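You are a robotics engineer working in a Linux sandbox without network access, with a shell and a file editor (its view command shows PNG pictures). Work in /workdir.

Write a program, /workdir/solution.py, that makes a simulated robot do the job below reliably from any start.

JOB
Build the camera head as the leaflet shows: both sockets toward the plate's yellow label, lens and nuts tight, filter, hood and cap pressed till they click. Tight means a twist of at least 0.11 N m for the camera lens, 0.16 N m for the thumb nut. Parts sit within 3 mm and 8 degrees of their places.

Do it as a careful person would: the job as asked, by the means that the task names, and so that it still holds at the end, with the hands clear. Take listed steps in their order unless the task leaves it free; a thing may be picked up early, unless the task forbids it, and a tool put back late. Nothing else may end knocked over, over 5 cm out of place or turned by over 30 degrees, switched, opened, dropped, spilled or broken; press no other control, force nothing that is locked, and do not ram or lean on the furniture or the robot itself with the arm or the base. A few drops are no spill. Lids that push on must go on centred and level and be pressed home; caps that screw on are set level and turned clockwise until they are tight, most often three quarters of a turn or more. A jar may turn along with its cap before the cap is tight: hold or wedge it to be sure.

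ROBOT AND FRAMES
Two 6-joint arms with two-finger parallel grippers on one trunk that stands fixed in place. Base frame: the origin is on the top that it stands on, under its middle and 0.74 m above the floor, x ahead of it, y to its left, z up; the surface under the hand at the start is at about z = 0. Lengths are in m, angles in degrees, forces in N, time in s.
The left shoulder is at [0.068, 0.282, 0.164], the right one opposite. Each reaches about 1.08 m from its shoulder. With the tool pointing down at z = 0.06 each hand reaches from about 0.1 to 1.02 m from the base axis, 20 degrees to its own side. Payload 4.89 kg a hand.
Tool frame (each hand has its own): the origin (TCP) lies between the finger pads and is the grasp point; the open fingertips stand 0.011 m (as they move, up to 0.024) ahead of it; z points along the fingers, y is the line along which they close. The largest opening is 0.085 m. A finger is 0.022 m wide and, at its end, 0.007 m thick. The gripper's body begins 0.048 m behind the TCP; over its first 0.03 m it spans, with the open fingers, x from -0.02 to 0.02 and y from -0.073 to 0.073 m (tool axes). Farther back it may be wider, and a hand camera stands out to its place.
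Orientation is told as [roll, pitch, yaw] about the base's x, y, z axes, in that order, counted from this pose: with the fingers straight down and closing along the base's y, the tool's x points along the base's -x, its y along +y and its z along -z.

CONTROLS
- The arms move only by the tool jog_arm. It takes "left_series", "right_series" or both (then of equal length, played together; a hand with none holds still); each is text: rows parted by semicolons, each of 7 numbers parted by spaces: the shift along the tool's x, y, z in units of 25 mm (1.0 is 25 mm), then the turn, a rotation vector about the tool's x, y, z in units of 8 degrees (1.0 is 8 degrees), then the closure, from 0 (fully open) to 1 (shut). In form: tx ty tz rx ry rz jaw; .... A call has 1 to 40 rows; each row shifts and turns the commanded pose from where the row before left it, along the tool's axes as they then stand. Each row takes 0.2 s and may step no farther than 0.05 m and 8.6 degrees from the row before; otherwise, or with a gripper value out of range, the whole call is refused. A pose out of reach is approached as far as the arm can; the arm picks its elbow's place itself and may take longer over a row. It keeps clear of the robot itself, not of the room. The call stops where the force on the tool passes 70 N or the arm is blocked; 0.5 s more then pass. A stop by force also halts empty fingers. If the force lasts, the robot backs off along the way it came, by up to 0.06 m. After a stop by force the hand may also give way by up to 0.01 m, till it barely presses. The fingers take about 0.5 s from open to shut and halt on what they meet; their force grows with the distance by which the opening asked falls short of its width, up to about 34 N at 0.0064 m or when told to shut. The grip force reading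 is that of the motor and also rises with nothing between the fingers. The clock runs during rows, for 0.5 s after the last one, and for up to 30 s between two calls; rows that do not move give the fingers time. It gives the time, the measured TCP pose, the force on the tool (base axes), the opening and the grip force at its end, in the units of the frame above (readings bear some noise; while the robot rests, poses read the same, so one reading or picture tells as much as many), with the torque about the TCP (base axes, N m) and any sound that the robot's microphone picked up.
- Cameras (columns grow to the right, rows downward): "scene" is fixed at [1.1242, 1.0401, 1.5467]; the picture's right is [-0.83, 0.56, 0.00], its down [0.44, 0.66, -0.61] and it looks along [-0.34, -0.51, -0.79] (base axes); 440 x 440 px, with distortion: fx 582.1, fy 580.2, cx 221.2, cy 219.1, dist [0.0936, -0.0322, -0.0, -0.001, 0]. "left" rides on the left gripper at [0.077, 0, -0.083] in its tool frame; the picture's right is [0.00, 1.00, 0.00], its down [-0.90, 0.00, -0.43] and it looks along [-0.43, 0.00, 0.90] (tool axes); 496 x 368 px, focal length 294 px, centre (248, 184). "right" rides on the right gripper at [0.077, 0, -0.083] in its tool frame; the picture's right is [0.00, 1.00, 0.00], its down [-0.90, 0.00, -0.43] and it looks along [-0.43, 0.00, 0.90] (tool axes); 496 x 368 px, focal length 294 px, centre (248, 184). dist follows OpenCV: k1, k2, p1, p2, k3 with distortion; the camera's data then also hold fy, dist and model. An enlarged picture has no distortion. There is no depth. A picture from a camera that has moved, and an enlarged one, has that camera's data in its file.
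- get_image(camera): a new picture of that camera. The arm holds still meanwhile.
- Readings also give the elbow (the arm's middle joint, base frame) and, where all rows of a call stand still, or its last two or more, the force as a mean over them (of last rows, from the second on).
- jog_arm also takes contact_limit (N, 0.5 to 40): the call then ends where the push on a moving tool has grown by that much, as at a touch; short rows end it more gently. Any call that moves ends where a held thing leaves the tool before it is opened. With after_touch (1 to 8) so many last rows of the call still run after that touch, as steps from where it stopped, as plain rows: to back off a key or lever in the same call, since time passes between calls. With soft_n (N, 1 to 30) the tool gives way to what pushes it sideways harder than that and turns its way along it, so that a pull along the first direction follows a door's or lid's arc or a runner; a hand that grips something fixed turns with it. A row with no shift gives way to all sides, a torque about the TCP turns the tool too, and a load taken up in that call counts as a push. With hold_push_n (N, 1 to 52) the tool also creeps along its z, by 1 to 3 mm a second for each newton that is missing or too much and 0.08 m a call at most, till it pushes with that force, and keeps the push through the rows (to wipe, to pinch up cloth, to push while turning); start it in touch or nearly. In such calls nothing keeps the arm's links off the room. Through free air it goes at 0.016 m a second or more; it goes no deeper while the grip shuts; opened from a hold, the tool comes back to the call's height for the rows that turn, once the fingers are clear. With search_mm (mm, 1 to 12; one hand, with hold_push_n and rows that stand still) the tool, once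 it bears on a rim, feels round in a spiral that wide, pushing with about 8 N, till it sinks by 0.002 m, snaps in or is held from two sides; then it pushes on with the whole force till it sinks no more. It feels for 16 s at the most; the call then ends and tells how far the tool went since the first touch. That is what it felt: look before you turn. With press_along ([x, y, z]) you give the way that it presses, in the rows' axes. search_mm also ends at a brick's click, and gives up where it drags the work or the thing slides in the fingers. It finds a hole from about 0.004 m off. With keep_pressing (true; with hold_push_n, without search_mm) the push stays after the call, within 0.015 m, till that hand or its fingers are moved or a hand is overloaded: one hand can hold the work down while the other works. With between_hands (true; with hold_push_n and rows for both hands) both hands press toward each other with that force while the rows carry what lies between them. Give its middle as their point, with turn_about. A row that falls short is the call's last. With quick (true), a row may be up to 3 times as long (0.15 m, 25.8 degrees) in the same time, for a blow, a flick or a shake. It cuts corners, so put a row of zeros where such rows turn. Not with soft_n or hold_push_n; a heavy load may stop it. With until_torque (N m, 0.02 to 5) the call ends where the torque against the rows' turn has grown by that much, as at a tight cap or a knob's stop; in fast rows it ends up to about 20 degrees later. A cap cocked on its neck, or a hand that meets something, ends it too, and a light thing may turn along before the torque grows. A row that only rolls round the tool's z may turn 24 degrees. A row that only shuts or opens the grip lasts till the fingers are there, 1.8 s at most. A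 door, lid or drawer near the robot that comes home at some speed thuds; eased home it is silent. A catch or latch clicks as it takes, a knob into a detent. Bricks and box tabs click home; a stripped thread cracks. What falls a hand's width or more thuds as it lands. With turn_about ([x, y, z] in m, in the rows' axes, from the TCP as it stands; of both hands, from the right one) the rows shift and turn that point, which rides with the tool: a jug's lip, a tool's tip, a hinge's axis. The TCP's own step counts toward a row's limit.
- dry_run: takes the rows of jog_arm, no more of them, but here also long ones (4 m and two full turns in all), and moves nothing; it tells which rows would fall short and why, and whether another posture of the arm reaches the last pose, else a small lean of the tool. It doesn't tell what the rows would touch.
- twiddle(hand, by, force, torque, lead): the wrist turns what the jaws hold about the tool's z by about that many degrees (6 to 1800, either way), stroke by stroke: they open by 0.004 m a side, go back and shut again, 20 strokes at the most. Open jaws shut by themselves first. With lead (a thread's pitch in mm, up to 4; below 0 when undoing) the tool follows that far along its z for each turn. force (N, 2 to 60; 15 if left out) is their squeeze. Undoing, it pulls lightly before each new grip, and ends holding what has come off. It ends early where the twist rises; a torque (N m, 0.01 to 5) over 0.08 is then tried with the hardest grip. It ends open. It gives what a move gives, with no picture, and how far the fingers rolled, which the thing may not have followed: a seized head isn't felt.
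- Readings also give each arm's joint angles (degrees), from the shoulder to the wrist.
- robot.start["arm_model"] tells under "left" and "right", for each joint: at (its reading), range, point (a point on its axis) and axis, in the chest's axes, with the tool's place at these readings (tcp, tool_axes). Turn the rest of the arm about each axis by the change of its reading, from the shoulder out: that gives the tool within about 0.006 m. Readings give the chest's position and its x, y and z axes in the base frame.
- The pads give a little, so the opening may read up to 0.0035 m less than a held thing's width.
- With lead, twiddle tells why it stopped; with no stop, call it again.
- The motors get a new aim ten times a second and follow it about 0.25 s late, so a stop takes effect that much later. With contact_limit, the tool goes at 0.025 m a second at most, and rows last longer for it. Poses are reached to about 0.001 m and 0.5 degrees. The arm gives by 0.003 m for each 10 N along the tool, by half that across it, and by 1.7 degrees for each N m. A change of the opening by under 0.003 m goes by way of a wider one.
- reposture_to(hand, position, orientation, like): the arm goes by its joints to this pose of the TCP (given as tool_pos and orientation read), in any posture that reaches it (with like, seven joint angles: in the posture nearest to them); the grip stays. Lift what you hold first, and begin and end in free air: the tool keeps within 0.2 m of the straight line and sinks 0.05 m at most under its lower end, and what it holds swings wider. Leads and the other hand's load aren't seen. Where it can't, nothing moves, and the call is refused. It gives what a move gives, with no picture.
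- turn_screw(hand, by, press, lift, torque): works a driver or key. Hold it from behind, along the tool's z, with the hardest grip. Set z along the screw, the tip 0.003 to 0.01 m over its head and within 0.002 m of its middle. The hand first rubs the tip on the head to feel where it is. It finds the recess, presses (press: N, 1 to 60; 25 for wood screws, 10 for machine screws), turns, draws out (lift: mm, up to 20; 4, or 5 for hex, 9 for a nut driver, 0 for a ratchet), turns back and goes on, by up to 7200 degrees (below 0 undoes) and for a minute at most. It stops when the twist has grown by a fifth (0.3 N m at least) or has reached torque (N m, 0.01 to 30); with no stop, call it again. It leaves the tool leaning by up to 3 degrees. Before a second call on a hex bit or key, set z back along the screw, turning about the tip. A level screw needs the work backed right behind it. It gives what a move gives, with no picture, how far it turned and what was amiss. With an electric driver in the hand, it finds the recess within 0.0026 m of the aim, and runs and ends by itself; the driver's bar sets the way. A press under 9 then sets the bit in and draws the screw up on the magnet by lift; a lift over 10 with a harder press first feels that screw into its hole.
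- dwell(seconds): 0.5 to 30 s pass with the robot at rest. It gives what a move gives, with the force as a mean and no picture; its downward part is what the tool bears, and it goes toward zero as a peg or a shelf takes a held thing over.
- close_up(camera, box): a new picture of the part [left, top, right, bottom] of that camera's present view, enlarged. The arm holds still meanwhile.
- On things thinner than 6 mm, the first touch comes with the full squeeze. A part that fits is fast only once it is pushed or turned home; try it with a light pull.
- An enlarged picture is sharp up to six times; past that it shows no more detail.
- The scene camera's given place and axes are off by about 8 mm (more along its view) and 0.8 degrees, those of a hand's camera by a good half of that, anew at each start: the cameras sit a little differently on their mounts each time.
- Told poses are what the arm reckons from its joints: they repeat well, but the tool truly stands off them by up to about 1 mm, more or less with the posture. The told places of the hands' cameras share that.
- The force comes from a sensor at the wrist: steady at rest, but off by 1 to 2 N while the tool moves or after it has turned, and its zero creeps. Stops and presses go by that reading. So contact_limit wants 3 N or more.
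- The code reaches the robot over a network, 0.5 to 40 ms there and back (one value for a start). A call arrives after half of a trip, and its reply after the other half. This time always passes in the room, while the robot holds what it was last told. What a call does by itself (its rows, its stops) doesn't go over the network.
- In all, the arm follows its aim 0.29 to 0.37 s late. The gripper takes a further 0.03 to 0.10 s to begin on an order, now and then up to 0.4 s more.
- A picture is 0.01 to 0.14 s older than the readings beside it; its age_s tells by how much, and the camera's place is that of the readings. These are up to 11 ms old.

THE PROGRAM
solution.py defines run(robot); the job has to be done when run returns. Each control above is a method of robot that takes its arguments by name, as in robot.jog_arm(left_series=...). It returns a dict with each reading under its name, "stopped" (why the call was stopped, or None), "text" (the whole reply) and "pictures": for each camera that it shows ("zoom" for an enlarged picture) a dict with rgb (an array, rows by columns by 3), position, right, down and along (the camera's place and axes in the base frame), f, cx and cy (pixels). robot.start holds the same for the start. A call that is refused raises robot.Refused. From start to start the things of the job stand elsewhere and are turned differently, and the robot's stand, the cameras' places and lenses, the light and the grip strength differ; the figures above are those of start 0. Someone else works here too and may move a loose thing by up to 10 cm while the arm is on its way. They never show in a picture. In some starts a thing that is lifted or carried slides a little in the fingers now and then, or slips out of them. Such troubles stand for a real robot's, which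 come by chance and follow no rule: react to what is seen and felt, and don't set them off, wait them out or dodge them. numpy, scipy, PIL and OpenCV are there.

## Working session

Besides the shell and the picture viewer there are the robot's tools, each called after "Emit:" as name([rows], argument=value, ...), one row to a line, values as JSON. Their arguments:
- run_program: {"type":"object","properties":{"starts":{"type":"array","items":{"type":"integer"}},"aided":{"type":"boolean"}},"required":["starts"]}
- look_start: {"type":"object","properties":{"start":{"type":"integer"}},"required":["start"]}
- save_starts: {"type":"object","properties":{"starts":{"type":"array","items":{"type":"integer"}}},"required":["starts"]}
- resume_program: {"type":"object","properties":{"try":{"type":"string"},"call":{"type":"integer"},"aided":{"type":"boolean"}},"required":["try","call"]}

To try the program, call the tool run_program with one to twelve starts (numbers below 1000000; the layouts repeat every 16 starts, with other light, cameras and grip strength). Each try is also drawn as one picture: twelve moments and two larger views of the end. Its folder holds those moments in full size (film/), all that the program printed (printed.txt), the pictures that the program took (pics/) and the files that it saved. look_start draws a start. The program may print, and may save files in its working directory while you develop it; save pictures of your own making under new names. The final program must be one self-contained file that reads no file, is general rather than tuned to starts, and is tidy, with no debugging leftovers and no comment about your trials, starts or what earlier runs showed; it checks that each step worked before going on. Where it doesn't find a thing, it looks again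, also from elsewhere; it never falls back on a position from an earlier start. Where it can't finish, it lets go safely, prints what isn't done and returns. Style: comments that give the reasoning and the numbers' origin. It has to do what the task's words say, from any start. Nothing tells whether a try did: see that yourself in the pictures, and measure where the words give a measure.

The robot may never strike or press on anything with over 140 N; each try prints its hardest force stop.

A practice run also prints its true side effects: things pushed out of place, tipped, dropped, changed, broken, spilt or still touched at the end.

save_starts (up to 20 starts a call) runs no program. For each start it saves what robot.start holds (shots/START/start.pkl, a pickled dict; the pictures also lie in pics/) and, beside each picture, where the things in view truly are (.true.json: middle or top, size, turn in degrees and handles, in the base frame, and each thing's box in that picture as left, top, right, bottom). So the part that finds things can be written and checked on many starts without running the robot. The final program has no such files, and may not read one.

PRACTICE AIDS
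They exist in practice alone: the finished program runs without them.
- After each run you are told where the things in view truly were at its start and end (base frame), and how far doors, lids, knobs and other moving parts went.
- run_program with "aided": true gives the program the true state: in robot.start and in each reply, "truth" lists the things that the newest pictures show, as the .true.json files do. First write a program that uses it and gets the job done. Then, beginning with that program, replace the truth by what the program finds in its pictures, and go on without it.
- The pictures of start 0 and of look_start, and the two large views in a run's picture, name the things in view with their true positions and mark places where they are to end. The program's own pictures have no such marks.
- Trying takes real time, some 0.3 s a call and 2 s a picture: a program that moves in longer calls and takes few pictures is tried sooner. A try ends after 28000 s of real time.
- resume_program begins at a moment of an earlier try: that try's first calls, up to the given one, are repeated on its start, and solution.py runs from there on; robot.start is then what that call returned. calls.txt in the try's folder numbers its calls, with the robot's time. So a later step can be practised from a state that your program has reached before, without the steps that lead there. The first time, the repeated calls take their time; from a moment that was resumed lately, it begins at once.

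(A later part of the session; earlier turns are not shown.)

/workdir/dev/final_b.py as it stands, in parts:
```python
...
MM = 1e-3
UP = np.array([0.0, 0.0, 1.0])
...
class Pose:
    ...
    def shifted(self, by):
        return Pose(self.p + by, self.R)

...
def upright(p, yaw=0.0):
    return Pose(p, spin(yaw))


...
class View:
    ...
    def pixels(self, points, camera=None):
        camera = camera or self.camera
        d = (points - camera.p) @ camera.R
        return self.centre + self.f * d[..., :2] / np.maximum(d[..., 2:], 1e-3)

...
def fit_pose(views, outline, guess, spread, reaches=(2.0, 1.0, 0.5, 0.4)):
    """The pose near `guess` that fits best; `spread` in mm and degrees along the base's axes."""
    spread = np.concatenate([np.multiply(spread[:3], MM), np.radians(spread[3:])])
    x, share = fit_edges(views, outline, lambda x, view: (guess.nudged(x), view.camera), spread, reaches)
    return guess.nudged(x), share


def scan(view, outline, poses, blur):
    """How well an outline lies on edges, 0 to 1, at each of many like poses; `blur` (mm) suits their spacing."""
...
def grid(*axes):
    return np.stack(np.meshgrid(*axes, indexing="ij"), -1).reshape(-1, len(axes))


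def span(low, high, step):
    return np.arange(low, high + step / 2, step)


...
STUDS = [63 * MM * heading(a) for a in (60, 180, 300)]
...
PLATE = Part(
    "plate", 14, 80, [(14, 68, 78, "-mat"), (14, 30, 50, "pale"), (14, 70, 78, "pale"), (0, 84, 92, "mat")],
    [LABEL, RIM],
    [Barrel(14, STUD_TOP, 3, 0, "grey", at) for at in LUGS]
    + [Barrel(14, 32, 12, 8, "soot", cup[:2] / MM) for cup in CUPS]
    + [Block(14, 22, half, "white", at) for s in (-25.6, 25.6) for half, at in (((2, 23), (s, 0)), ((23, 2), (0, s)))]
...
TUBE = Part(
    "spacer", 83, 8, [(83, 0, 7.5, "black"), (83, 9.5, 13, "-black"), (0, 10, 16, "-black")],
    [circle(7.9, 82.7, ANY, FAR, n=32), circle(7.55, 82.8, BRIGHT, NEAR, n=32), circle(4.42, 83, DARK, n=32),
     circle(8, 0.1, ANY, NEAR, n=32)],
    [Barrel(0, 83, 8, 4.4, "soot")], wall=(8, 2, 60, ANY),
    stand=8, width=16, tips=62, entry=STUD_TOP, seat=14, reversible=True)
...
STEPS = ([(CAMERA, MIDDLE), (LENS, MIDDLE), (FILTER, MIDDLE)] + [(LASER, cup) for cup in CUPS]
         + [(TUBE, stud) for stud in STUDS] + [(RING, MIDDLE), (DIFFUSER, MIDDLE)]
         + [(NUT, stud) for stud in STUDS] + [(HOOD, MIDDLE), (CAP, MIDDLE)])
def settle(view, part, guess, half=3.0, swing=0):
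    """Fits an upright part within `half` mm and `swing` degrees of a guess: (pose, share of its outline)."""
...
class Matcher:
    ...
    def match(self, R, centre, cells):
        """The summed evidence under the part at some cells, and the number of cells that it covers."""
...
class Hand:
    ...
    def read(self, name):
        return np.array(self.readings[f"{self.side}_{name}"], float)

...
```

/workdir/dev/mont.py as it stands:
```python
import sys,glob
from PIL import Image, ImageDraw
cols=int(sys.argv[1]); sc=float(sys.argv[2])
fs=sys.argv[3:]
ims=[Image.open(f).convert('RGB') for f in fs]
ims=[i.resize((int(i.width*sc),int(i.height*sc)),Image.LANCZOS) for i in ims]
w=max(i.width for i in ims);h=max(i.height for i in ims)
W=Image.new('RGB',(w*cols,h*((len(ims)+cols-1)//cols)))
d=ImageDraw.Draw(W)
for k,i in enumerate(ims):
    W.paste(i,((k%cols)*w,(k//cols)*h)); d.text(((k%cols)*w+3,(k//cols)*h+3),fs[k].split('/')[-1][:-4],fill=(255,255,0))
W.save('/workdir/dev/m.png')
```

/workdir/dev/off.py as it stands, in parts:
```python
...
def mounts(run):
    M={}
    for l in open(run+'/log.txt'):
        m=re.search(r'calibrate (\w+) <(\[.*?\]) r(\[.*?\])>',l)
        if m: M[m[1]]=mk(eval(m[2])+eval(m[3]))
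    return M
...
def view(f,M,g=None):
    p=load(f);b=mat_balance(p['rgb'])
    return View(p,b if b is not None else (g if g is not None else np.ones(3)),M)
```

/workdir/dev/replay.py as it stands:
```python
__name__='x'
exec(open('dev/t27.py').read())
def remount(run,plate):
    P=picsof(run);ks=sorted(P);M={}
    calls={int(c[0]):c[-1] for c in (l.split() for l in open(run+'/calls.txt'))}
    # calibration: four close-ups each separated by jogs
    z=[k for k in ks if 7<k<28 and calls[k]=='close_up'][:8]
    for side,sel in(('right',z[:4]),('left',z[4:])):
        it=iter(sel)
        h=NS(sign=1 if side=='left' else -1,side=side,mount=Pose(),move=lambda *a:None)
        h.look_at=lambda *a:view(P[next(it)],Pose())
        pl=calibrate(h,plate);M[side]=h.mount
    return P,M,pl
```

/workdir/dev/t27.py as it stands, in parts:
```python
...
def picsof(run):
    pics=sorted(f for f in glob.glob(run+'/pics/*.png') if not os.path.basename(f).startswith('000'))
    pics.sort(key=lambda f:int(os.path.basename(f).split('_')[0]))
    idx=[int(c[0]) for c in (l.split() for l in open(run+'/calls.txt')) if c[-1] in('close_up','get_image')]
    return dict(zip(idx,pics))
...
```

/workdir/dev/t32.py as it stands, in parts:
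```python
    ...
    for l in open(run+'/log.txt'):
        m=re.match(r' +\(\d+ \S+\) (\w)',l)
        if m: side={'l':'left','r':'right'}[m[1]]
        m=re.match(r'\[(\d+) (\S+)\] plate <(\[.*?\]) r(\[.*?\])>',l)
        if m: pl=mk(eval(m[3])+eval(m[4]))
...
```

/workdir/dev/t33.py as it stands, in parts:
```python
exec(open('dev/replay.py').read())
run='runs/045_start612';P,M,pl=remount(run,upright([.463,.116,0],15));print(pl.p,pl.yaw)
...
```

Emit:
run_program(starts=[614,615,616,617,618,619,620,621])

```text
start 614: the program ran to its end; ended at 1390 s after 474 calls; force stops 0; side effects: none; picture: runs/047_start614/film.png
truly, at the start (base frame, m): head plate middle [0.53, 0.095, 0.065], turned 72.0 degrees; inspection camera middle [0.463, -0.064, 0.024], turned 130.0 degrees; line laser middle [0.582, 0.233, 0.023], turned 87.0 degrees; line laser middle [0.496, 0.375, 0.023], turned 123.0 degrees; spacer tube middle [0.4, -0.225, 0.05], turned 90.0 degrees; spacer tube middle [0.4, -0.17, 0.05], turned 90.0 degrees; spacer tube middle [0.4, -0.115, 0.05], turned 90.0 degrees; ring light middle [0.417, 0.279, 0.009], turned 92.0 degrees; diffuser ring middle [0.482, 0.504, 0.005], turned 92.0 degrees; camera lens middle [0.525, -0.184, 0.023], turned 76.0 degrees; lens filter middle [0.563, -0.277, 0.008], turned 54.0 degrees; lens hood middle [0.643, -0.219, 0.016], turned 72.0 degrees; lens cap middle [0.593, -0.087, 0.006], turned 98.0 degrees; thumb nut middle [0.645, 0.332, 0.007], turned 83.0 degrees; thumb nut middle [0.6, 0.425, 0.007], turned 117.0 degrees; thumb nut middle [0.547, 0.335, 0.007], turned 106.0 degrees
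truly, at the end (base frame, m): head plate middle [0.53, 0.095, 0.065], turned 69.0 degrees; inspection camera middle [0.536, 0.093, 0.038], turned 70.0 degrees; line laser middle [0.481, 0.055, 0.037], turned -133.0 degrees; line laser middle [0.519, 0.157, 0.037], turned 122.0 degrees; spacer tube middle [0.54, 0.033, 0.055], turned 114.0 degrees; spacer tube middle [0.47, 0.118, 0.055], turned 159.0 degrees; spacer tube middle [0.579, 0.135, 0.055], turned 104.0 degrees; ring light middle [0.53, 0.095, 0.106], turned 69.0 degrees; diffuser ring middle [0.521, 0.098, 0.119], turned 69.0 degrees; camera lens middle [0.53, 0.095, 0.081], turned -137.0 degrees; lens filter middle [0.53, 0.095, 0.106], turned 88.0 degrees; lens hood middle [0.53, 0.095, 0.126], turned 101.0 degrees; lens cap middle [0.53, 0.095, 0.141], turned 137.0 degrees; thumb nut middle [0.54, 0.033, 0.131], turned -22.0 degrees; thumb nut middle [0.471, 0.118, 0.131], turned 158.0 degrees; thumb nut middle [0.578, 0.135, 0.131], turned 48.0 degrees
The camera head is built.

start 615: the program ran to its end; ended at 1111 s after 382 calls; force stops 0; side effects: none; picture: runs/047_start615/film.png
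truly, at the start (base frame, m): head plate middle [0.517, 0.081, 0.065], turned 87.0 degrees; inspection camera middle [0.509, -0.057, 0.024], turned 96.0 degrees; line laser middle [0.631, 0.21, 0.023], turned 119.0 degrees; line laser middle [0.598, 0.258, 0.023], turned 78.0 degrees; spacer tube middle [0.4, -0.225, 0.05], turned 90.0 degrees; spacer tube middle [0.4, -0.17, 0.05], turned 90.0 degrees; spacer tube middle [0.4, -0.115, 0.05], turned 90.0 degrees; ring light middle [0.489, 0.252, 0.009], turned 88.0 degrees; diffuser ring middle [0.451, 0.464, 0.005], turned 65.0 degrees; camera lens middle [0.469, -0.169, 0.023], turned 83.0 degrees; lens filter middle [0.488, -0.281, 0.008], turned 69.0 degrees; lens hood middle [0.562, -0.189, 0.016], turned 86.0 degrees; lens cap middle [0.598, -0.066, 0.006], turned 88.0 degrees; thumb nut middle [0.648, 0.308, 0.007], turned 78.0 degrees; thumb nut middle [0.652, 0.422, 0.007], turned 110.0 degrees; thumb nut middle [0.607, 0.508, 0.007], turned 100.0 degrees
truly, at the end (base frame, m): head plate middle [0.517, 0.082, 0.065], turned 82.0 degrees; inspection camera middle [0.524, 0.081, 0.038], turned 83.0 degrees; line laser middle [0.479, 0.032, 0.037], turned -108.0 degrees; line laser middle [0.494, 0.14, 0.037], turned 90.0 degrees; spacer tube middle [0.455, 0.09, 0.055], turned 162.0 degrees; spacer tube middle [0.541, 0.023, 0.055], turned 102.0 degrees; spacer tube middle [0.556, 0.131, 0.055], turned 102.0 degrees; ring light middle [0.517, 0.082, 0.106], turned 82.0 degrees; diffuser ring middle [0.523, 0.09, 0.119], turned -38.0 degrees; camera lens middle [0.517, 0.082, 0.081], turned 106.0 degrees; lens filter middle [0.517, 0.082, 0.106], turned 105.0 degrees; lens hood middle [0.517, 0.082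, 0.126], turned 113.0 degrees; lens cap middle [0.517, 0.082, 0.141], turned 129.0 degrees; thumb nut middle [0.455, 0.091, 0.131], turned -8.0 degrees; thumb nut middle [0.541, 0.024, 0.131], turned 17.0 degrees; thumb nut middle [0.556, 0.132, 0.131], turned 22.0 degrees
Step 2: the lens is not where it was.
The camera head is built.

start 616: the program ran to its end; ended at 1276 s after 435 calls; force stops 0; side effects: none; picture: runs/047_start616/film.png
truly, at the start (base frame, m): head plate middle [0.482, 0.078, 0.065], turned 87.0 degrees; inspection camera middle [0.636, 0.05, 0.024], turned 120.0 degrees; line laser middle [0.67, 0.184, 0.023], turned 84.0 degrees; line laser middle [0.606, 0.195, 0.023], turned 59.0 degrees; spacer tube middle [0.4, -0.225, 0.05], turned 90.0 degrees; spacer tube middle [0.4, -0.17, 0.05], turned 90.0 degrees; spacer tube middle [0.4, -0.115, 0.05], turned 90.0 degrees; ring light middle [0.482, 0.286, 0.009], turned 79.0 degrees; diffuser ring middle [0.382, 0.47, 0.005], turned 82.0 degrees; camera lens middle [0.515, -0.097, 0.023], turned 122.0 degrees; lens filter middle [0.536, -0.278, 0.008], turned 76.0 degrees; lens hood middle [0.582, -0.19, 0.016], turned 113.0 degrees; lens cap middle [0.617, -0.098, 0.006], turned 63.0 degrees; thumb nut middle [0.51, 0.423, 0.007], turned 77.0 degrees; thumb nut middle [0.65, 0.338, 0.007], turned 104.0 degrees; thumb nut middle [0.625, 0.407, 0.007], turned 115.0 degrees
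truly, at the end (base frame, m): head plate middle [0.481, 0.079, 0.065], turned 81.0 degrees; inspection camera middle [0.488, 0.079, 0.038], turned 81.0 degrees; line laser middle [0.442, 0.03, 0.037], turned 36.0 degrees; line laser middle [0.459, 0.138, 0.037], turned 70.0 degrees; spacer tube middle [0.419, 0.089, 0.055], turned 172.0 degrees; spacer tube middle [0.504, 0.02, 0.055], turned 105.0 degrees; spacer tube middle [0.521, 0.128, 0.055], turned 106.0 degrees; ring light middle [0.482, 0.08, 0.106], turned 81.0 degrees; diffuser ring middle [0.488, 0.087, 0.119], turned -39.0 degrees; camera lens middle [0.481, 0.08, 0.081], turned -111.0 degrees; lens filter middle [0.481, 0.08, 0.106], turned 111.0 degrees; lens hood middle [0.481, 0.08, 0.126], turned 138.0 degrees; lens cap middle [0.481, 0.08, 0.141], turned 54.0 degrees; thumb nut middle [0.521, 0.128, 0.131], turned 0.0 degrees; thumb nut middle [0.504, 0.02, 0.131], turned 18.0 degrees; thumb nut middle [0.419, 0.089, 0.131], turned 17.0 degrees
Step 10: the diffuser slipped out of the fingers.
The camera head is built.

start 617: the program ran to its end; ended at 1102 s after 382 calls; force stops 0; side effects: none; picture: runs/047_start617/film.png
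truly, at the start (base frame, m): head plate middle [0.463, 0.076, 0.065], turned 100.0 degrees; inspection camera middle [0.473, -0.081, 0.024], turned 122.0 degrees; line laser middle [0.582, 0.209, 0.023], turned 87.0 degrees; line laser middle [0.636, 0.234, 0.023], turned 75.0 degrees; spacer tube middle [0.4, -0.225, 0.05], turned 90.0 degrees; spacer tube middle [0.4, -0.17, 0.05], turned 90.0 degrees; spacer tube middle [0.4, -0.115, 0.05], turned 90.0 degrees; ring light middle [0.465, 0.288, 0.009], turned 107.0 degrees; diffuser ring middle [0.47, 0.498, 0.005], turned 101.0 degrees; camera lens middle [0.455, -0.189, 0.023], turned 82.0 degrees; lens filter middle [0.538, -0.27, 0.008], turned 93.0 degrees; lens hood middle [0.646, -0.225, 0.016], turned 117.0 degrees; lens cap middle [0.577, -0.124, 0.006], turned 101.0 degrees; thumb nut middle [0.625, 0.284, 0.007], turned 98.0 degrees; thumb nut middle [0.612, 0.43, 0.007], turned 110.0 degrees; thumb nut middle [0.654, 0.477, 0.007], turned 90.0 degrees
truly, at the end (base frame, m): head plate middle [0.463, 0.076, 0.065], turned 90.0 degrees; inspection camera middle [0.47, 0.076, 0.038], turned 90.0 degrees; line laser middle [0.432, 0.021, 0.037], turned 37.0 degrees; line laser middle [0.431, 0.131, 0.037], turned -95.0 degrees; spacer tube middle [0.4, 0.076, 0.055], turned 160.0 degrees; spacer tube middle [0.495, 0.022, 0.055], turned 105.0 degrees; spacer tube middle [0.494, 0.131, 0.055], turned 105.0 degrees; ring light middle [0.463, 0.076, 0.106], turned 90.0 degrees; diffuser ring middle [0.453, 0.075, 0.119], turned 91.0 degrees; camera lens middle [0.463, 0.076, 0.081], turned -104.0 degrees; lens filter middle [0.463, 0.076, 0.106], turned 126.0 degrees; lens hood middle [0.463, 0.076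, 0.126], turned 147.0 degrees; lens cap middle [0.463, 0.076, 0.141], turned 152.0 degrees; thumb nut middle [0.494, 0.131, 0.131], turned -172.0 degrees; thumb nut middle [0.4, 0.076, 0.131], turned 5.0 degrees; thumb nut middle [0.495, 0.022, 0.131], turned -16.0 degrees
Step 7: the spacer is not on its seat.
The camera head is built.

start 618: the program ran to its end; ended at 1275 s after 479 calls; force stops 0; side effects: none; picture: runs/047_start618/film.png
truly, at the start (base frame, m): head plate middle [0.509, 0.093, 0.065], turned 74.0 degrees; inspection camera middle [0.5, -0.074, 0.024], turned 95.0 degrees; line laser middle [0.662, 0.196, 0.023], turned 88.0 degrees; line laser middle [0.617, 0.297, 0.023], turned 100.0 degrees; spacer tube middle [0.4, -0.225, 0.05], turned 90.0 degrees; spacer tube middle [0.4, -0.17, 0.05], turned 90.0 degrees; spacer tube middle [0.4, -0.115, 0.05], turned 90.0 degrees; ring light middle [0.489, 0.298, 0.009], turned 87.0 degrees; diffuser ring middle [0.504, 0.503, 0.005], turned 83.0 degrees; camera lens middle [0.488, -0.135, 0.023], turned 84.0 degrees; lens filter middle [0.448, -0.283, 0.008], turned 65.0 degrees; lens hood middle [0.551, -0.174, 0.016], turned 99.0 degrees; lens cap middle [0.629, -0.103, 0.006], turned 117.0 degrees; thumb nut middle [0.549, 0.397, 0.007], turned 67.0 degrees; thumb nut middle [0.652, 0.429, 0.007], turned 114.0 degrees; thumb nut middle [0.626, 0.505, 0.007], turned 102.0 degrees
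truly, at the end (base frame, m): head plate middle [0.506, 0.095, 0.065], turned 62.0 degrees; inspection camera middle [0.513, 0.092, 0.038], turned 62.0 degrees; line laser middle [0.453, 0.062, 0.037], turned -139.0 degrees; line laser middle [0.504, 0.158, 0.037], turned 101.0 degrees; spacer tube middle [0.509, 0.032, 0.055], turned 112.0 degrees; spacer tube middle [0.451, 0.124, 0.055], turned 154.0 degrees; spacer tube middle [0.56, 0.129, 0.055], turned 103.0 degrees; ring light middle [0.508, 0.095, 0.106], turned 62.0 degrees; diffuser ring middle [0.498, 0.1, 0.119], turned 62.0 degrees; camera lens middle [0.507, 0.095, 0.081], turned -136.0 degrees; lens filter middle [0.507, 0.095, 0.106], turned 101.0 degrees; lens hood middle [0.507, 0.095, 0.126], turned 122.0 degrees; lens cap middle [0.507, 0.095, 0.141], turned 159.0 degrees; thumb nut middle [0.45, 0.124, 0.131], turned 13.0 degrees; thumb nut middle [0.509, 0.032, 0.131], turned 42.0 degrees; thumb nut middle [0.559, 0.129, 0.131], turned 25.0 degrees
Step 1: the camera slipped out of the fingers.
Step 1: the camera does not go onto its seat.
Step 10: the diffuser slipped out of the fingers.
The camera head is built.

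start 619: the program ran to its end; ended at 1182 s after 450 calls; force stops 0; side effects: none; picture: runs/047_start619/film.png
truly, at the start (base frame, m): head plate middle [0.481, 0.109, 0.065], turned 65.0 degrees; inspection camera middle [0.478, -0.081, 0.024], turned 109.0 degrees; line laser middle [0.586, 0.244, 0.023], turned 97.0 degrees; line laser middle [0.652, 0.245, 0.023], turned 93.0 degrees; spacer tube middle [0.4, -0.225, 0.05], turned 90.0 degrees; spacer tube middle [0.4, -0.17, 0.05], turned 90.0 degrees; spacer tube middle [0.4, -0.115, 0.05], turned 90.0 degrees; ring light middle [0.416, 0.309, 0.009], turned 95.0 degrees; diffuser ring middle [0.483, 0.48, 0.005], turned 93.0 degrees; camera lens middle [0.508, -0.151, 0.023], turned 86.0 degrees; lens filter middle [0.488, -0.213, 0.008], turned 124.0 degrees; lens hood middle [0.637, -0.231, 0.016], turned 84.0 degrees; lens cap middle [0.594, -0.143, 0.006], turned 73.0 degrees; thumb nut middle [0.554, 0.292, 0.007], turned 109.0 degrees; thumb nut middle [0.615, 0.294, 0.007], turned 109.0 degrees; thumb nut middle [0.648, 0.416, 0.007], turned 107.0 degrees
truly, at the end (base frame, m): head plate middle [0.539, -0.037, 0.065], turned -90.0 degrees; inspection camera middle [0.532, -0.037, 0.038], turned -90.0 degrees; line laser middle [0.571, -0.092, 0.037], turned -35.0 degrees; line laser middle [0.571, 0.018, 0.037], turned 84.0 degrees; spacer tube middle [0.508, 0.017, 0.056], turned -10.0 degrees; spacer tube middle [0.508, -0.092, 0.056], turned -36.0 degrees; spacer tube middle [0.602, -0.037, 0.056], turned 8.0 degrees; ring light middle [0.416, 0.309, 0.009], turned 95.0 degrees; diffuser ring middle [0.483, 0.48, 0.005], turned 93.0 degrees; camera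 lens middle [0.539, -0.037, 0.081], turned 84.0 degrees; lens filter middle [0.539, -0.037, 0.106], turned 7.0 degrees; lens hood middle [0.637, -0.231, 0.016], turned 84.0 degrees; lens cap middle [0.594, -0.143, 0.006], turned 73.0 degrees; thumb nut middle [0.554, 0.292, 0.007], turned 109.0 degrees; thumb nut middle [0.615, 0.294, 0.007], turned 109.0 degrees; thumb nut middle [0.648, 0.416, 0.007], turned 107.0 degrees
Step 1: the camera slipped out of the fingers.
Step 8: the spacer has swung round in the fingers.
While clearing the hands, the spacer slipped out of the fingers.
Step 8: the spacer could not be taken up.
Step 8: the spacer could not be taken up.
Step 8: the spacer could not be taken up.
Step 8: the spacer could not be taken up.
Step 8: the spacer could not be taken up.
Gave up: step 8 failed 6 times. Not fitted: spacer, ring light, diffuser, nut, nut, nut, hood, cap.

start 620: the program ran to its end; ended at 1098 s after 383 calls; force stops 0; side effects: none; picture: runs/047_start620/film.png
truly, at the start (base frame, m): head plate middle [0.474, 0.071, 0.065], turned 92.0 degrees; inspection camera middle [0.505, -0.072, 0.024], turned 131.0 degrees; line laser middle [0.626, 0.149, 0.023], turned 83.0 degrees; line laser middle [0.648, 0.27, 0.023], turned 72.0 degrees; spacer tube middle [0.4, -0.225, 0.05], turned 90.0 degrees; spacer tube middle [0.4, -0.17, 0.05], turned 90.0 degrees; spacer tube middle [0.4, -0.115, 0.05], turned 90.0 degrees; ring light middle [0.487, 0.272, 0.009], turned 110.0 degrees; diffuser ring middle [0.455, 0.473, 0.005], turned 91.0 degrees; camera lens middle [0.491, -0.166, 0.023], turned 78.0 degrees; lens filter middle [0.506, -0.258, 0.008], turned 73.0 degrees; lens hood middle [0.582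, -0.183, 0.016], turned 81.0 degrees; lens cap middle [0.655, -0.083, 0.006], turned 93.0 degrees; thumb nut middle [0.61, 0.369, 0.007], turned 112.0 degrees; thumb nut middle [0.594, 0.425, 0.007], turned 80.0 degrees; thumb nut middle [0.659, 0.414, 0.007], turned 84.0 degrees
truly, at the end (base frame, m): head plate middle [0.472, 0.072, 0.065], turned 88.0 degrees; inspection camera middle [0.479, 0.072, 0.038], turned 89.0 degrees; line laser middle [0.442, 0.127, 0.037], turned -79.0 degrees; line laser middle [0.438, 0.018, 0.037], turned 19.0 degrees; spacer tube middle [0.409, 0.075, 0.055], turned 168.0 degrees; spacer tube middle [0.501, 0.016, 0.055], turned 103.0 degrees; spacer tube middle [0.506, 0.125, 0.055], turned 103.0 degrees; ring light middle [0.472, 0.071, 0.106], turned 88.0 degrees; diffuser ring middle [0.462, 0.072, 0.119], turned 88.0 degrees; camera lens middle [0.472, 0.072, 0.081], turned -153.0 degrees; lens filter middle [0.472, 0.072, 0.106], turned 106.0 degrees; lens hood middle [0.472, 0.072, 0.126], turned 109.0 degrees; lens cap middle [0.471, 0.072, 0.141], turned 141.0 degrees; thumb nut middle [0.409, 0.074, 0.131], turned 21.0 degrees; thumb nut middle [0.505, 0.125, 0.131], turned -10.0 degrees; thumb nut middle [0.501, 0.016, 0.131], turned 119.0 degrees
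Step 13: the nut did not come between the fingers.
The camera head is built.

start 621: the program ran to its end; ended at 1323 s after 458 calls; force stops 0; side effects: none; picture: runs/047_start621/film.png
truly, at the start (base frame, m): head plate middle [0.446, 0.104, 0.065], turned 83.0 degrees; inspection camera middle [0.602, 0.018, 0.024], turned 134.0 degrees; line laser middle [0.658, 0.142, 0.023], turned 94.0 degrees; line laser middle [0.597, 0.235, 0.023], turned 111.0 degrees; spacer tube middle [0.4, -0.225, 0.05], turned 90.0 degrees; spacer tube middle [0.4, -0.17, 0.05], turned 90.0 degrees; spacer tube middle [0.4, -0.115, 0.05], turned 90.0 degrees; ring light middle [0.461, 0.3, 0.009], turned 90.0 degrees; diffuser ring middle [0.383, 0.449, 0.005], turned 87.0 degrees; camera lens middle [0.456, -0.069, 0.023], turned 122.0 degrees; lens filter middle [0.497, -0.209, 0.008], turned 128.0 degrees; lens hood middle [0.605, -0.178, 0.016], turned 115.0 degrees; lens cap middle [0.561, -0.084, 0.006], turned 72.0 degrees; thumb nut middle [0.576, 0.286, 0.007], turned 118.0 degrees; thumb nut middle [0.649, 0.394, 0.007], turned 83.0 degrees; thumb nut middle [0.497, 0.541, 0.007], turned 80.0 degrees
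truly, at the end (base frame, m): head plate middle [0.444, 0.104, 0.065], turned 76.0 degrees; inspection camera middle [0.451, 0.102, 0.038], turned 76.0 degrees; line laser middle [0.427, 0.165, 0.037], turned -70.0 degrees; line laser middle [0.4, 0.059, 0.037], turned 67.0 degrees; spacer tube middle [0.384, 0.12, 0.055], turned 166.0 degrees; spacer tube middle [0.462, 0.044, 0.055], turned 111.0 degrees; spacer tube middle [0.488, 0.149, 0.055], turned 106.0 degrees; ring light middle [0.445, 0.104, 0.106], turned 76.0 degrees; diffuser ring middle [0.452, 0.111, 0.119], turned -44.0 degrees; camera lens middle [0.444, 0.104, 0.081], turned -110.0 degrees; lens filter middle [0.444, 0.104, 0.106], turned 157.0 degrees; lens hood middle [0.444, 0.104, 0.126], turned 146.0 degrees; lens cap middle [0.445, 0.104, 0.141], turned 118.0 degrees; thumb nut middle [0.488, 0.15, 0.131], turned 60.0 degrees; thumb nut middle [0.462, 0.044, 0.131], turned -106.0 degrees; thumb nut middle [0.383, 0.119, 0.131], turned -155.0 degrees
The camera head is built.
```

View /workdir/runs/047_start619/film.png

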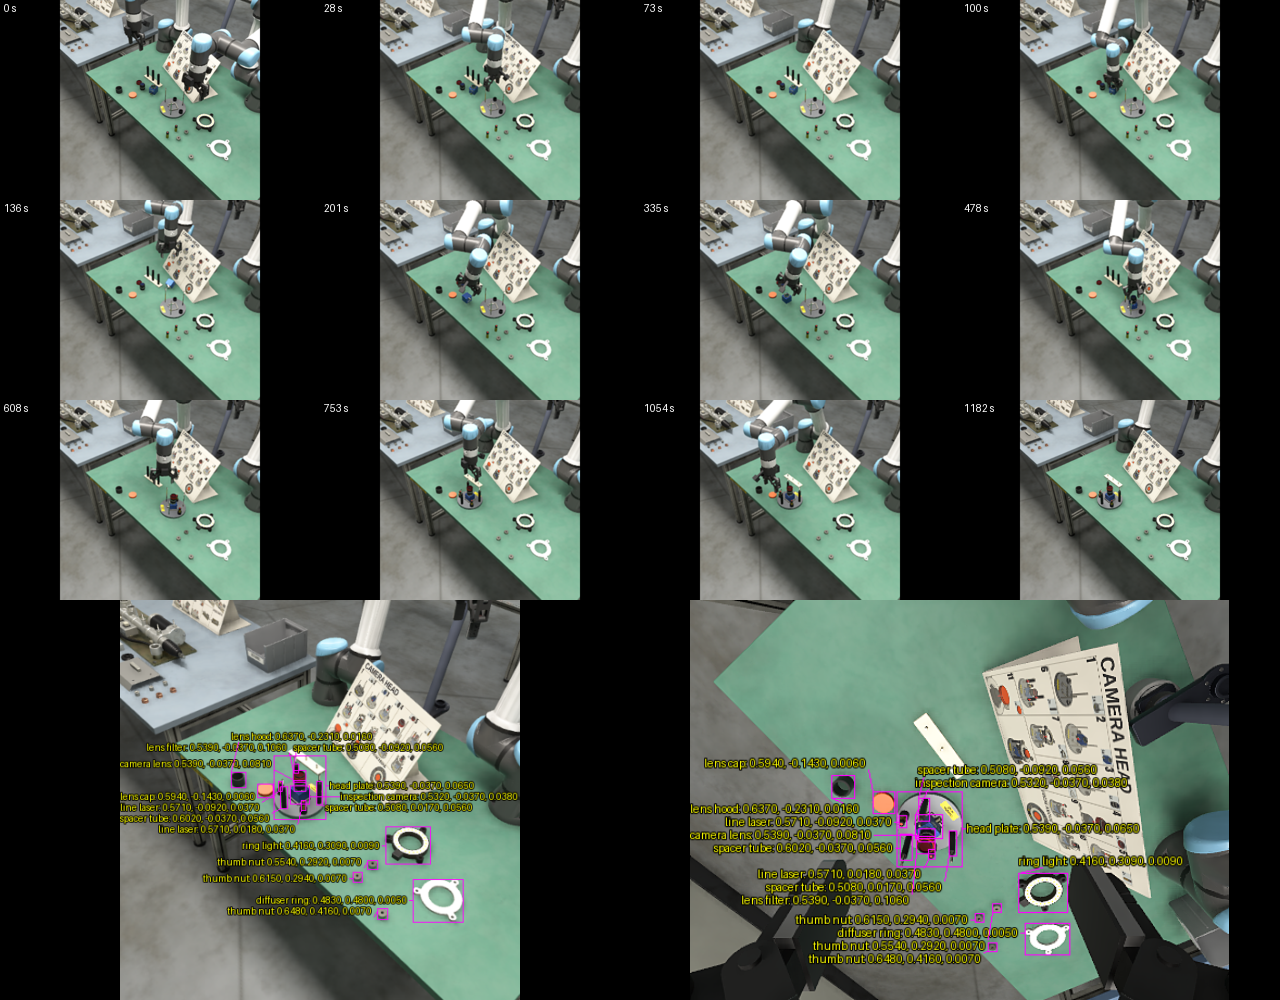

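```bash
cd /workdir && cat > dev/seq.py <<'EOF'
import glob,os,sys
run=sys.argv[1];a,b=int(sys.argv[2]),int(sys.argv[3])
pics=sorted(f for f in glob.glob(run+'/pics/*.png') if not os.path.basename(f).startswith('000'))
pics.sort(key=lambda f:int(os.path.basename(f).split('_')[0]))
calls=[l.split() for l in open(run+'/calls.txt')]
idx=[int(c[0]) for c in calls if c[-1] in('close_up','get_image')]
P=dict(zip(idx,pics))
print(' '.join(f"{c[0]}@{float(c[1]):.0f}:"+(os.path.basename(P[int(c[0])])[:5] if int(c[0]) in P else c[-1][:1]) for c in calls[a:b]))
EOF
python3 dev/seq.py runs/047_start619 225 450
```

```text
226@599:j 227@599:262_z 228@599:263_z 229@603:j 230@608:j 231@608:267_z 232@611:j 233@611:269_z 234@612:j 235@615:j 236@616:j 237@616:273_z 238@620:j 239@620:275_z 240@621:j 241@621:277_z 242@623:j 243@625:j 244@630:j 245@631:j 246@633:j 247@635:j 248@636:j 249@636:285_z 250@636:286_z 251@639:j 252@639:288_z 253@640:j 254@643:j 255@644:j 256@644:293_z 257@648:j 258@648:295_z 259@648:j 260@648:297_z 261@650:j 262@652:j 263@657:j 264@658:j 265@660:j 266@662:j 267@664:j 268@664:305_z 269@664:306_z 270@668:j 271@668:308_z 272@669:j 273@671:j 274@672:j 275@672:312_z 276@676:j 277@676:315_z 278@677:j 279@677:317_z 280@679:j 281@681:j 282@685:j 283@686:j 284@691:j 285@692:j 286@697:j 287@701:j 288@701:326_r 289@707:j 290@707:328_r 291@710:j 292@710:330_z 293@714:j 294@714:333_z 295@717:j 296@717:335_z 297@728:j 298@728:337_z 299@732:j 300@732:339_z 301@737:j 302@737:341_z 303@750:j 304@750:343_z 305@753:j 306@753:346_z 307@759:j 308@759:348_z 309@767:j 310@770:j 311@771:j 312@772:j 313@772:j 314@778:j 315@782:j 316@782:356_r 317@787:j 318@787:358_r 319@791:j 320@791:360_z 321@794:j 322@794:363_z 323@798:j 324@798:365_z 325@807:j 326@807:367_z 327@811:j 328@811:369_z 329@814:j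 330@814:371_z 331@826:j 332@826:373_z 333@829:j 334@829:375_z 335@835:j 336@835:377_z 337@847:j 338@847:380_z 339@850:j 340@850:382_z 341@856:j 342@856:384_z 343@862:j 344@866:j 345@866:j 346@867:j 347@868:j 348@874:j 349@878:j 350@878:392_r 351@883:j 352@883:394_r 353@887:j 354@887:396_z 355@890:j 356@890:398_z 357@894:j 358@894:401_z 359@905:j 360@905:403_z 361@909:j 362@909:405_z 363@914:j 364@914:407_z 365@926:j 366@926:409_z 367@929:j 368@929:411_z 369@935:j 370@935:413_z 371@947:j 372@947:416_z 373@950:j 374@950:418_z 375@956:j 376@956:420_z 377@966:j 378@969:j 379@970:j 380@971:j 381@972:j 382@977:j 383@981:j 384@981:428_r 385@987:j 386@987:430_r 387@990:j 388@990:432_z 389@994:j 390@994:434_z 391@997:j 392@997:437_z 393@1006:j 394@1006:439_z 395@1010:j 396@1010:441_z 397@1012:j 398@1012:443_z 399@1024:j 400@1024:445_z 401@1027:j 402@1027:447_z 403@1033:j 404@1033:449_z 405@1045:j 406@1045:451_z 407@1048:j 408@1048:453_z 409@1054:j 410@1054:456_z 411@1064:j 412@1067:j 413@1068:j 414@1069:j 415@1070:j 416@1075:j 417@1079:j 418@1079:464_r 419@1085:j 420@1085:466_r 421@1088:j 422@1088:468_z 423@1092:j 424@1092:470_z 425@1095:j 426@1095:472_z 427@1107:j 428@1107:474_z 429@1111:j 430@1111:477_z 431@1116:j 432@1116:479_z 433@1128:j 434@1128:481_z 435@1132:j 436@1132:483_z 437@1137:j 438@1137:485_z 439@1150:j 440@1150:487_z 441@1153:j 442@1153:489_z 443@1159:j 444@1159:491_z 445@1172:j 446@1174:j 447@1175:j 448@1176:j 449@1177:j 450@1182:j
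```

```bash
cd /workdir && python3 dev/seq.py runs/047_start618 50 200; echo; python3 dev/seq.py runs/047_start617 160 225; python3 dev/mont.py 3 0.9 runs/047_start619/pics/{315_zoom,317_zoom,326_right}.png; cp dev/m.png dev/m1.png
```

```text
51@81:062_z 52@81:063_z 53@81:064_z 54@84:j 55@89:j 56@89:068_r 57@92:069_z 58@95:j 59@95:072_z 60@99:j 61@99:074_z 62@100:j 63@103:j 64@104:j 65@104:079_z 66@107:j 67@108:j 68@112:j 69@116:j 70@116:086_r 71@122:j 72@122:088_r 73@126:j 74@126:091_z 75@130:j 76@130:093_z 77@133:j 78@133:096_z 79@161:j 80@161:099_z 81@162:j 82@165:j 83@166:j 84@166:103_z 85@170:j 86@170:106_z 87@172:j 88@172:108_z 89@173:j 90@174:j 91@174:111_z 92@176:j 93@176:113_z 94@177:j 95@178:j 96@178:116_z 97@179:j 98@179:119_z 99@180:j 100@182:j 101@182:122_z 102@183:j 103@183:124_z 104@184:j 105@185:j 106@185:127_z 107@186:j 108@186:129_z 109@188:j 110@189:j 111@189:132_z 112@190:j 113@190:135_z 114@191:j 115@192:j 116@192:138_z 117@194:j 118@194:140_z 119@195:j 120@196:j 121@196:143_z 122@198:j 123@198:145_z 124@199:j 125@200:j 126@200:149_z 127@202:j 128@208:j 129@212:j 130@213:j 131@215:j 132@219:j 133@223:j 134@223:159_r 135@229:j 136@229:161_r 137@235:j 138@235:164_z 139@239:j 140@239:166_z 141@243:j 142@243:168_z 143@268:j 144@268:171_z 145@273:j 146@273:173_z 147@274:j 148@277:j 149@278:j 150@278:177_z 151@283:j 152@283:180_z 153@285:j 154@285:182_z 155@287:j 156@289:j 157@290:j 158@291:j 159@294:j 160@297:j 161@297:189_z 162@297:190_z 163@300:j 164@300:193_z 165@302:j 166@304:j 167@305:j 168@305:197_z 169@311:j 170@311:199_z 171@312:j 172@312:201_z 173@314:j 174@316:j 175@316:204_z 176@324:j 177@325:j 178@326:j 179@327:j 180@389:t 181@424:t 182@425:j 183@428:j 184@428:216_z 185@428:217_z 186@433:j 187@433:219_z 188@434:j 189@436:j 190@437:j 191@437:223_z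 192@442:j 193@442:225_z 194@443:j 195@443:227_z 196@445:j 197@446:j 198@447:j 199@449:j 200@451:j

161@358:j 162@358:188_z 163@361:j 164@361:191_z 165@362:j 166@365:j 167@366:j 168@366:195_z 169@370:j 170@370:197_z 171@371:j 172@371:199_z 173@373:j 174@375:j 175@380:j 176@382:j 177@383:j 178@385:j 179@387:j 180@387:208_z 181@387:209_z 182@390:j 183@390:211_z 184@392:j 185@394:j 186@395:j 187@395:215_z 188@400:j 189@400:217_z 190@400:j 191@401:219_z 192@402:j 193@404:j 194@409:j 195@411:j 196@413:j 197@415:j 198@417:j 199@417:228_z 200@417:229_z 201@422:j 202@427:j 203@427:233_z 204@427:234_z 205@428:j 206@429:j 207@430:237_z 208@430:238_z 209@433:j 210@433:240_z 211@434:j 212@437:j 213@438:j 214@438:244_z 215@442:j 216@442:246_z 217@443:j 218@443:248_z 219@445:j 220@447:j 221@452:j 222@453:j 223@455:j 224@456:j 225@458:j
```

View /workdir/dev/m1.png

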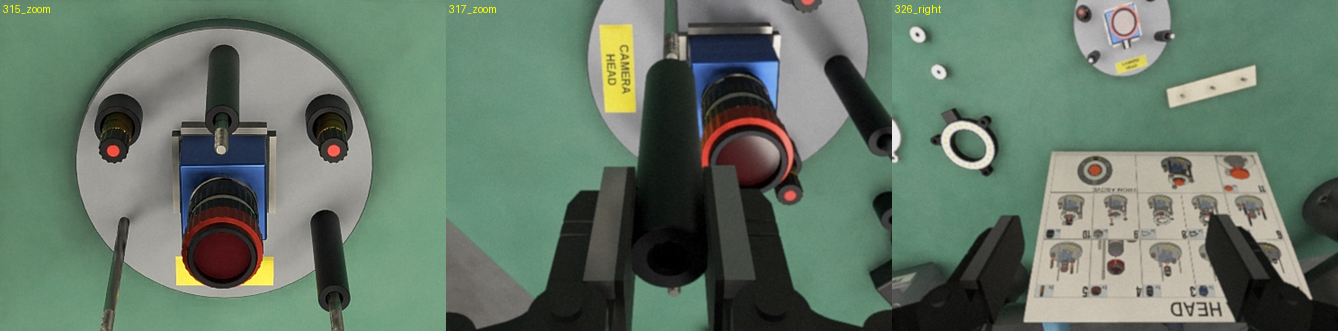

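```bash
cd /workdir && python3 dev/mont.py 3 0.9 runs/047_start618/pics/{099,106,108,111}_zoom.png runs/047_start617/pics/{229,234}_zoom.png
```

```text
(no output)
```

View /workdir/dev/m.png

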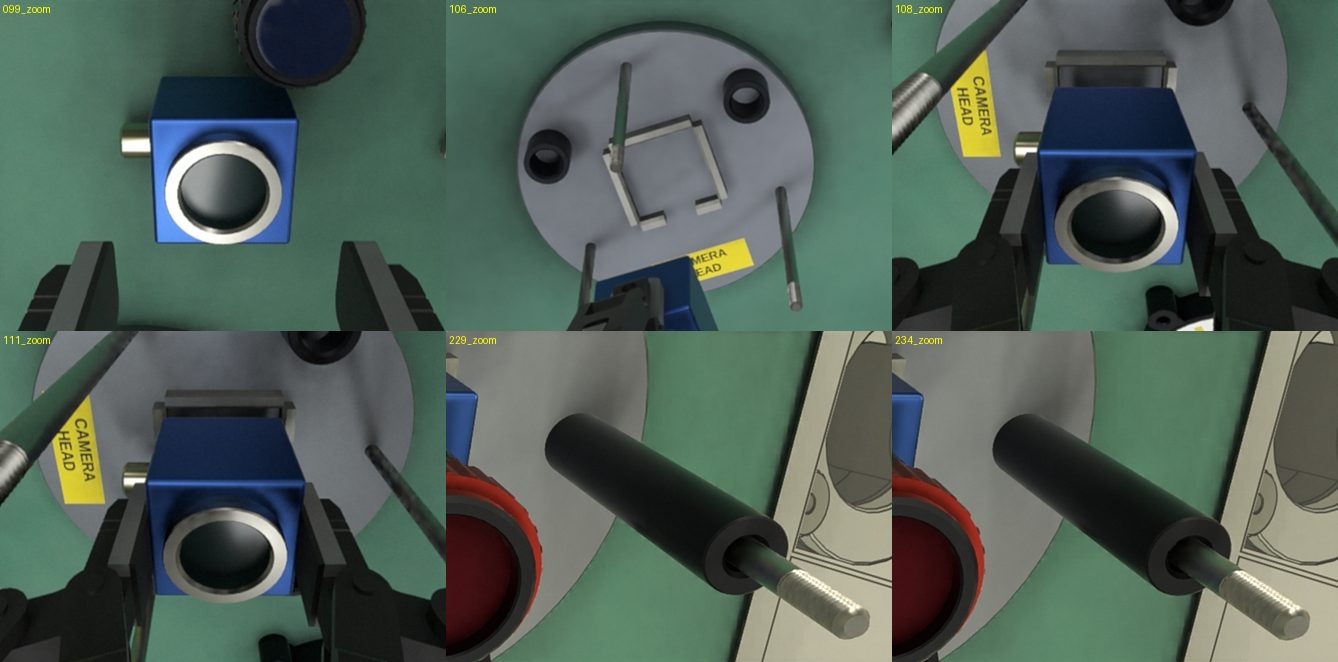

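```bash
cd /workdir && export OMP_NUM_THREADS=1 OPENBLAS_NUM_THREADS=1 && cat > dev/t34.py <<'EOF'
exec(open('dev/replay.py').read())
import collections
def check(v,part,seat,new):
    if new:
        poses=[seat.shifted(s*MM) for s in grid(*[span(-1.5,1.5,.75)]*2,span(-2,20,1))]
    else: poses=[seat.shifted(z*MM*UP) for z in span(-3,20,.5)]
    g=poses[scan(v,part.outline,poses,.5).argmax()]
    p,s=fit_pose([v],part.outline,g,(.4,.4,2,.3,.3,2 if part.marks else .01),(1,.5,.4))
    return np.r_[(p.p-seat.p)/MM,s]
run='runs/047_start617';P,M,pl=remount(run,upright([.463,.076,0],10))
for k in(199,203):
    po,sh=settle(view(P[k],M['right']),PLATE,upright([.463,.076,0],0),4.5,45)
    seat=upright(po.p*[1,1,0],po.yaw)@upright(STUDS[1]+UP*.014);v=view(P[k+1],M['right'])
    print(check(v,TUBE,seat,0).round(2),check(v,TUBE,seat,1).round(2))
d=collections.defaultdict(list)
for f in sorted(glob.glob('runs/0[234]*/log.txt')):
    if int(f[5:8])<25: continue
    for l in open(f):
        m=re.match(r'\[.*?\] sitting (.*?) (\[.*?\]) (\S+) (\S+)',l)
        if m: d[m[1]].append((float(m[4]),np.hypot(*eval(m[2])[:2])))
for k,v in sorted(d.items()): v=np.array(v);print(k,len(v),np.sort(v[:,0])[:8],np.median(v[:,0]),np.sort(v[v[:,0]>.4,1])[-3:].round(1))
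EOF
python3 dev/t34.py
```

```text
[ 0.21  0.9  -0.11  0.39] [-0.16  1.07 -0.94  0.85]
[-0.01  0.86 -0.66  0.8 ] [-0.45  1.13 -1.7   0.81]
camera 36 [0.   0.   0.   0.   0.06 0.08 0.09 0.1 ] 0.875 [0.4 0.4 0.5]
cap 21 [0.07 0.08 0.75 0.8  0.82 0.85 0.86 0.86] 0.87 [0.7 0.8 1.1]
diffuser 22 [0.1  0.69 0.71 0.73 0.73 0.73 0.74 0.74] 0.75 [0.9 0.9 0.9]
filter 24 [0.07 0.1  0.75 0.8  0.81 0.84 0.84 0.85] 0.865 [0.6 0.7 0.7]
hood 19 [0.58 0.59 0.61 0.62 0.62 0.63 0.63 0.63] 0.66 [0.6 0.7 1. ]
laser 45 [0.05 0.46 0.47 0.49 0.49 0.5  0.5  0.5 ] 0.55 [0.6 0.6 0.7]
lens 23 [0.05 0.7  0.71 0.74 0.74 0.75 0.75 0.75] 0.77 [0.4 0.4 0.5]
nut 66 [0.08 0.08 0.11 0.11 0.26 0.4  0.74 0.78] 0.96 [0.8 0.9 1. ]
ring light 25 [0.16 0.74 0.79 0.79 0.8  0.81 0.81 0.81] 0.83 [1.  1.  1.2]
spacer 73 [0.05 0.05 0.07 0.07 0.07 0.11 0.12 0.81] 0.87 [0.7 0.7 0.8]
```

```bash
cd /workdir && export OMP_NUM_THREADS=1 OPENBLAS_NUM_THREADS=1 && cat > dev/t35.py <<'EOF'
exec(open('dev/replay.py').read())
import collections
def check(v,part,seat,new):
    poses=[seat.shifted(z*MM*UP) for z in span(-3,20,.5)]
    g=poses[scan(v,part.outline,poses,.5).argmax()]
    if new:
        poses=[g.shifted(s*MM) for s in grid(*[span(-1.5,1.5,.5)]*2,[0])]
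        g=poses[scan(v,part.outline,poses,.5).argmax()]
    p,s=fit_pose([v],part.outline,g,(.4,.4,2,.3,.3,2 if part.marks else .01),(1,.5,.4))
    return np.r_[np.linalg.norm((p.p-seat.p)[:2])/MM,(p.p-seat.p)[2]/MM,s]
run='runs/047_start617';P,M,pl=remount(run,upright([.463,.076,0],10))
for k in(199,203):
    po,sh=settle(view(P[k],M['right']),PLATE,upright([.463,.076,0],0),4.5,45)
    seat=upright(po.p*[1,1,0],po.yaw)@upright(STUDS[1]+UP*.014);v=view(P[k+1],M['right'])
    print(check(v,TUBE,seat,0).round(2),check(v,TUBE,seat,1).round(2))
d=collections.defaultdict(list);NAMES={p.name:p for p,_ in STEPS};odd=[]
for f in sorted(glob.glob('runs/0[234]*/log.txt')):
    run=f[:-8]
    if int(f[5:8])<25: continue
    try: P=picsof(run);M=mounts(run)
    except Exception: continue
    side=None
    for l in open(f):
        m=re.match(r' +\(\d+ \S+\) (\w)',l)
        if m: side={'l':'left','r':'right'}[m[1]]
        m=re.match(r'\[(\d+) (\S+)\] plate <(\[.*?\]) r(\[.*?\])>',l)
        if m: pl=mk(eval(m[3])+eval(m[4]));pl=upright(pl.p*[1,1,0],pl.yaw)
        m=re.match(r'\[(\d+) .*?\] sitting (.*?) (\[.*?\]) (\S+) (\S+)',l)
        if m and side in M and int(m[1]) in P:
            part=NAMES[m[2]];v=view(P[int(m[1])],M[side])
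            seat=min((pl@upright(s+part.seat*MM*UP) for p,s in STEPS if p is part),key=lambda s:np.linalg.norm(v.pixels(s.p+part.middle)-np.array(v.image.shape[1::-1])/2))
            a,b=check(v,part,seat,0),check(v,part,seat,1);d[m[2]].append(np.r_[a,b])
            if .2<max(a[2],b[2]) and min(a[2],b[2])<.45: print(run,m[1],m[2],m[5],a.round(2),b.round(2));odd.append(P[int(m[1])])
for k,v in sorted(d.items()):
    v=np.array(v);g=v[v[:,2]>.42];print(k,len(g),'old',np.percentile(g[:,:3],[0,100],axis=0).round(2).T.tolist(),'new',np.percentile(g[:,3:],[0,100],axis=0).round(2).T.tolist())
os.system('python3 dev/mont.py 4 0.6 '+' '.join(odd[:12]))
EOF
python3 dev/t35.py
```

```text
[ 0.93 -0.11  0.39] [ 1.08 -0.94  0.85]
[ 0.86 -0.66  0.8 ] [ 0.86 -0.57  0.82]
runs/026_start306 324 nut 0.26 [ 0.31 -3.18  0.26] [ 2.17 -3.28  0.33]
camera 27 old [[0.05, 0.69], [-1.58, 0.53], [0.7, 0.99]] new [[0.05, 0.82], [-1.54, 0.53], [0.7, 0.98]]
cap 19 old [[0.05, 1.1], [-0.65, 1.46], [0.8, 0.89]] new [[0.05, 1.14], [-0.65, 1.46], [0.8, 0.92]]
diffuser 21 old [[0.15, 1.02], [-0.67, 0.35], [0.66, 0.8]] new [[0.15, 1.02], [-0.62, 0.24], [0.7, 0.8]]
filter 22 old [[0.08, 0.91], [0.08, 0.77], [0.75, 0.93]] new [[0.08, 0.94], [0.04, 0.77], [0.75, 0.93]]
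hood 19 old [[0.06, 0.9], [-1.42, 0.07], [0.56, 0.73]] new [[0.06, 0.89], [-1.39, 0.1], [0.56, 0.73]]
laser 44 old [[0.05, 0.81], [-1.27, 0.74], [0.47, 0.62]] new [[0.05, 1.08], [-1.29, 0.92], [0.47, 0.62]]
lens 22 old [[0.06, 0.67], [-0.86, 0.21], [0.7, 0.85]] new [[0.06, 0.78], [-0.86, 0.21], [0.7, 0.85]]
nut 61 old [[0.06, 0.94], [-0.94, 0.79], [0.54, 1.0]] new [[0.06, 1.1], [-0.94, 0.79], [0.79, 1.0]]
ring light 24 old [[0.18, 1.14], [-0.82, 0.34], [0.75, 0.85]] new [[0.18, 1.16], [-0.7, 0.35], [0.75, 0.87]]
spacer 66 old [[0.06, 0.88], [-1.23, 1.21], [0.79, 0.92]] new [[0.05, 0.89], [-1.45, 1.26], [0.79, 0.92]]
```

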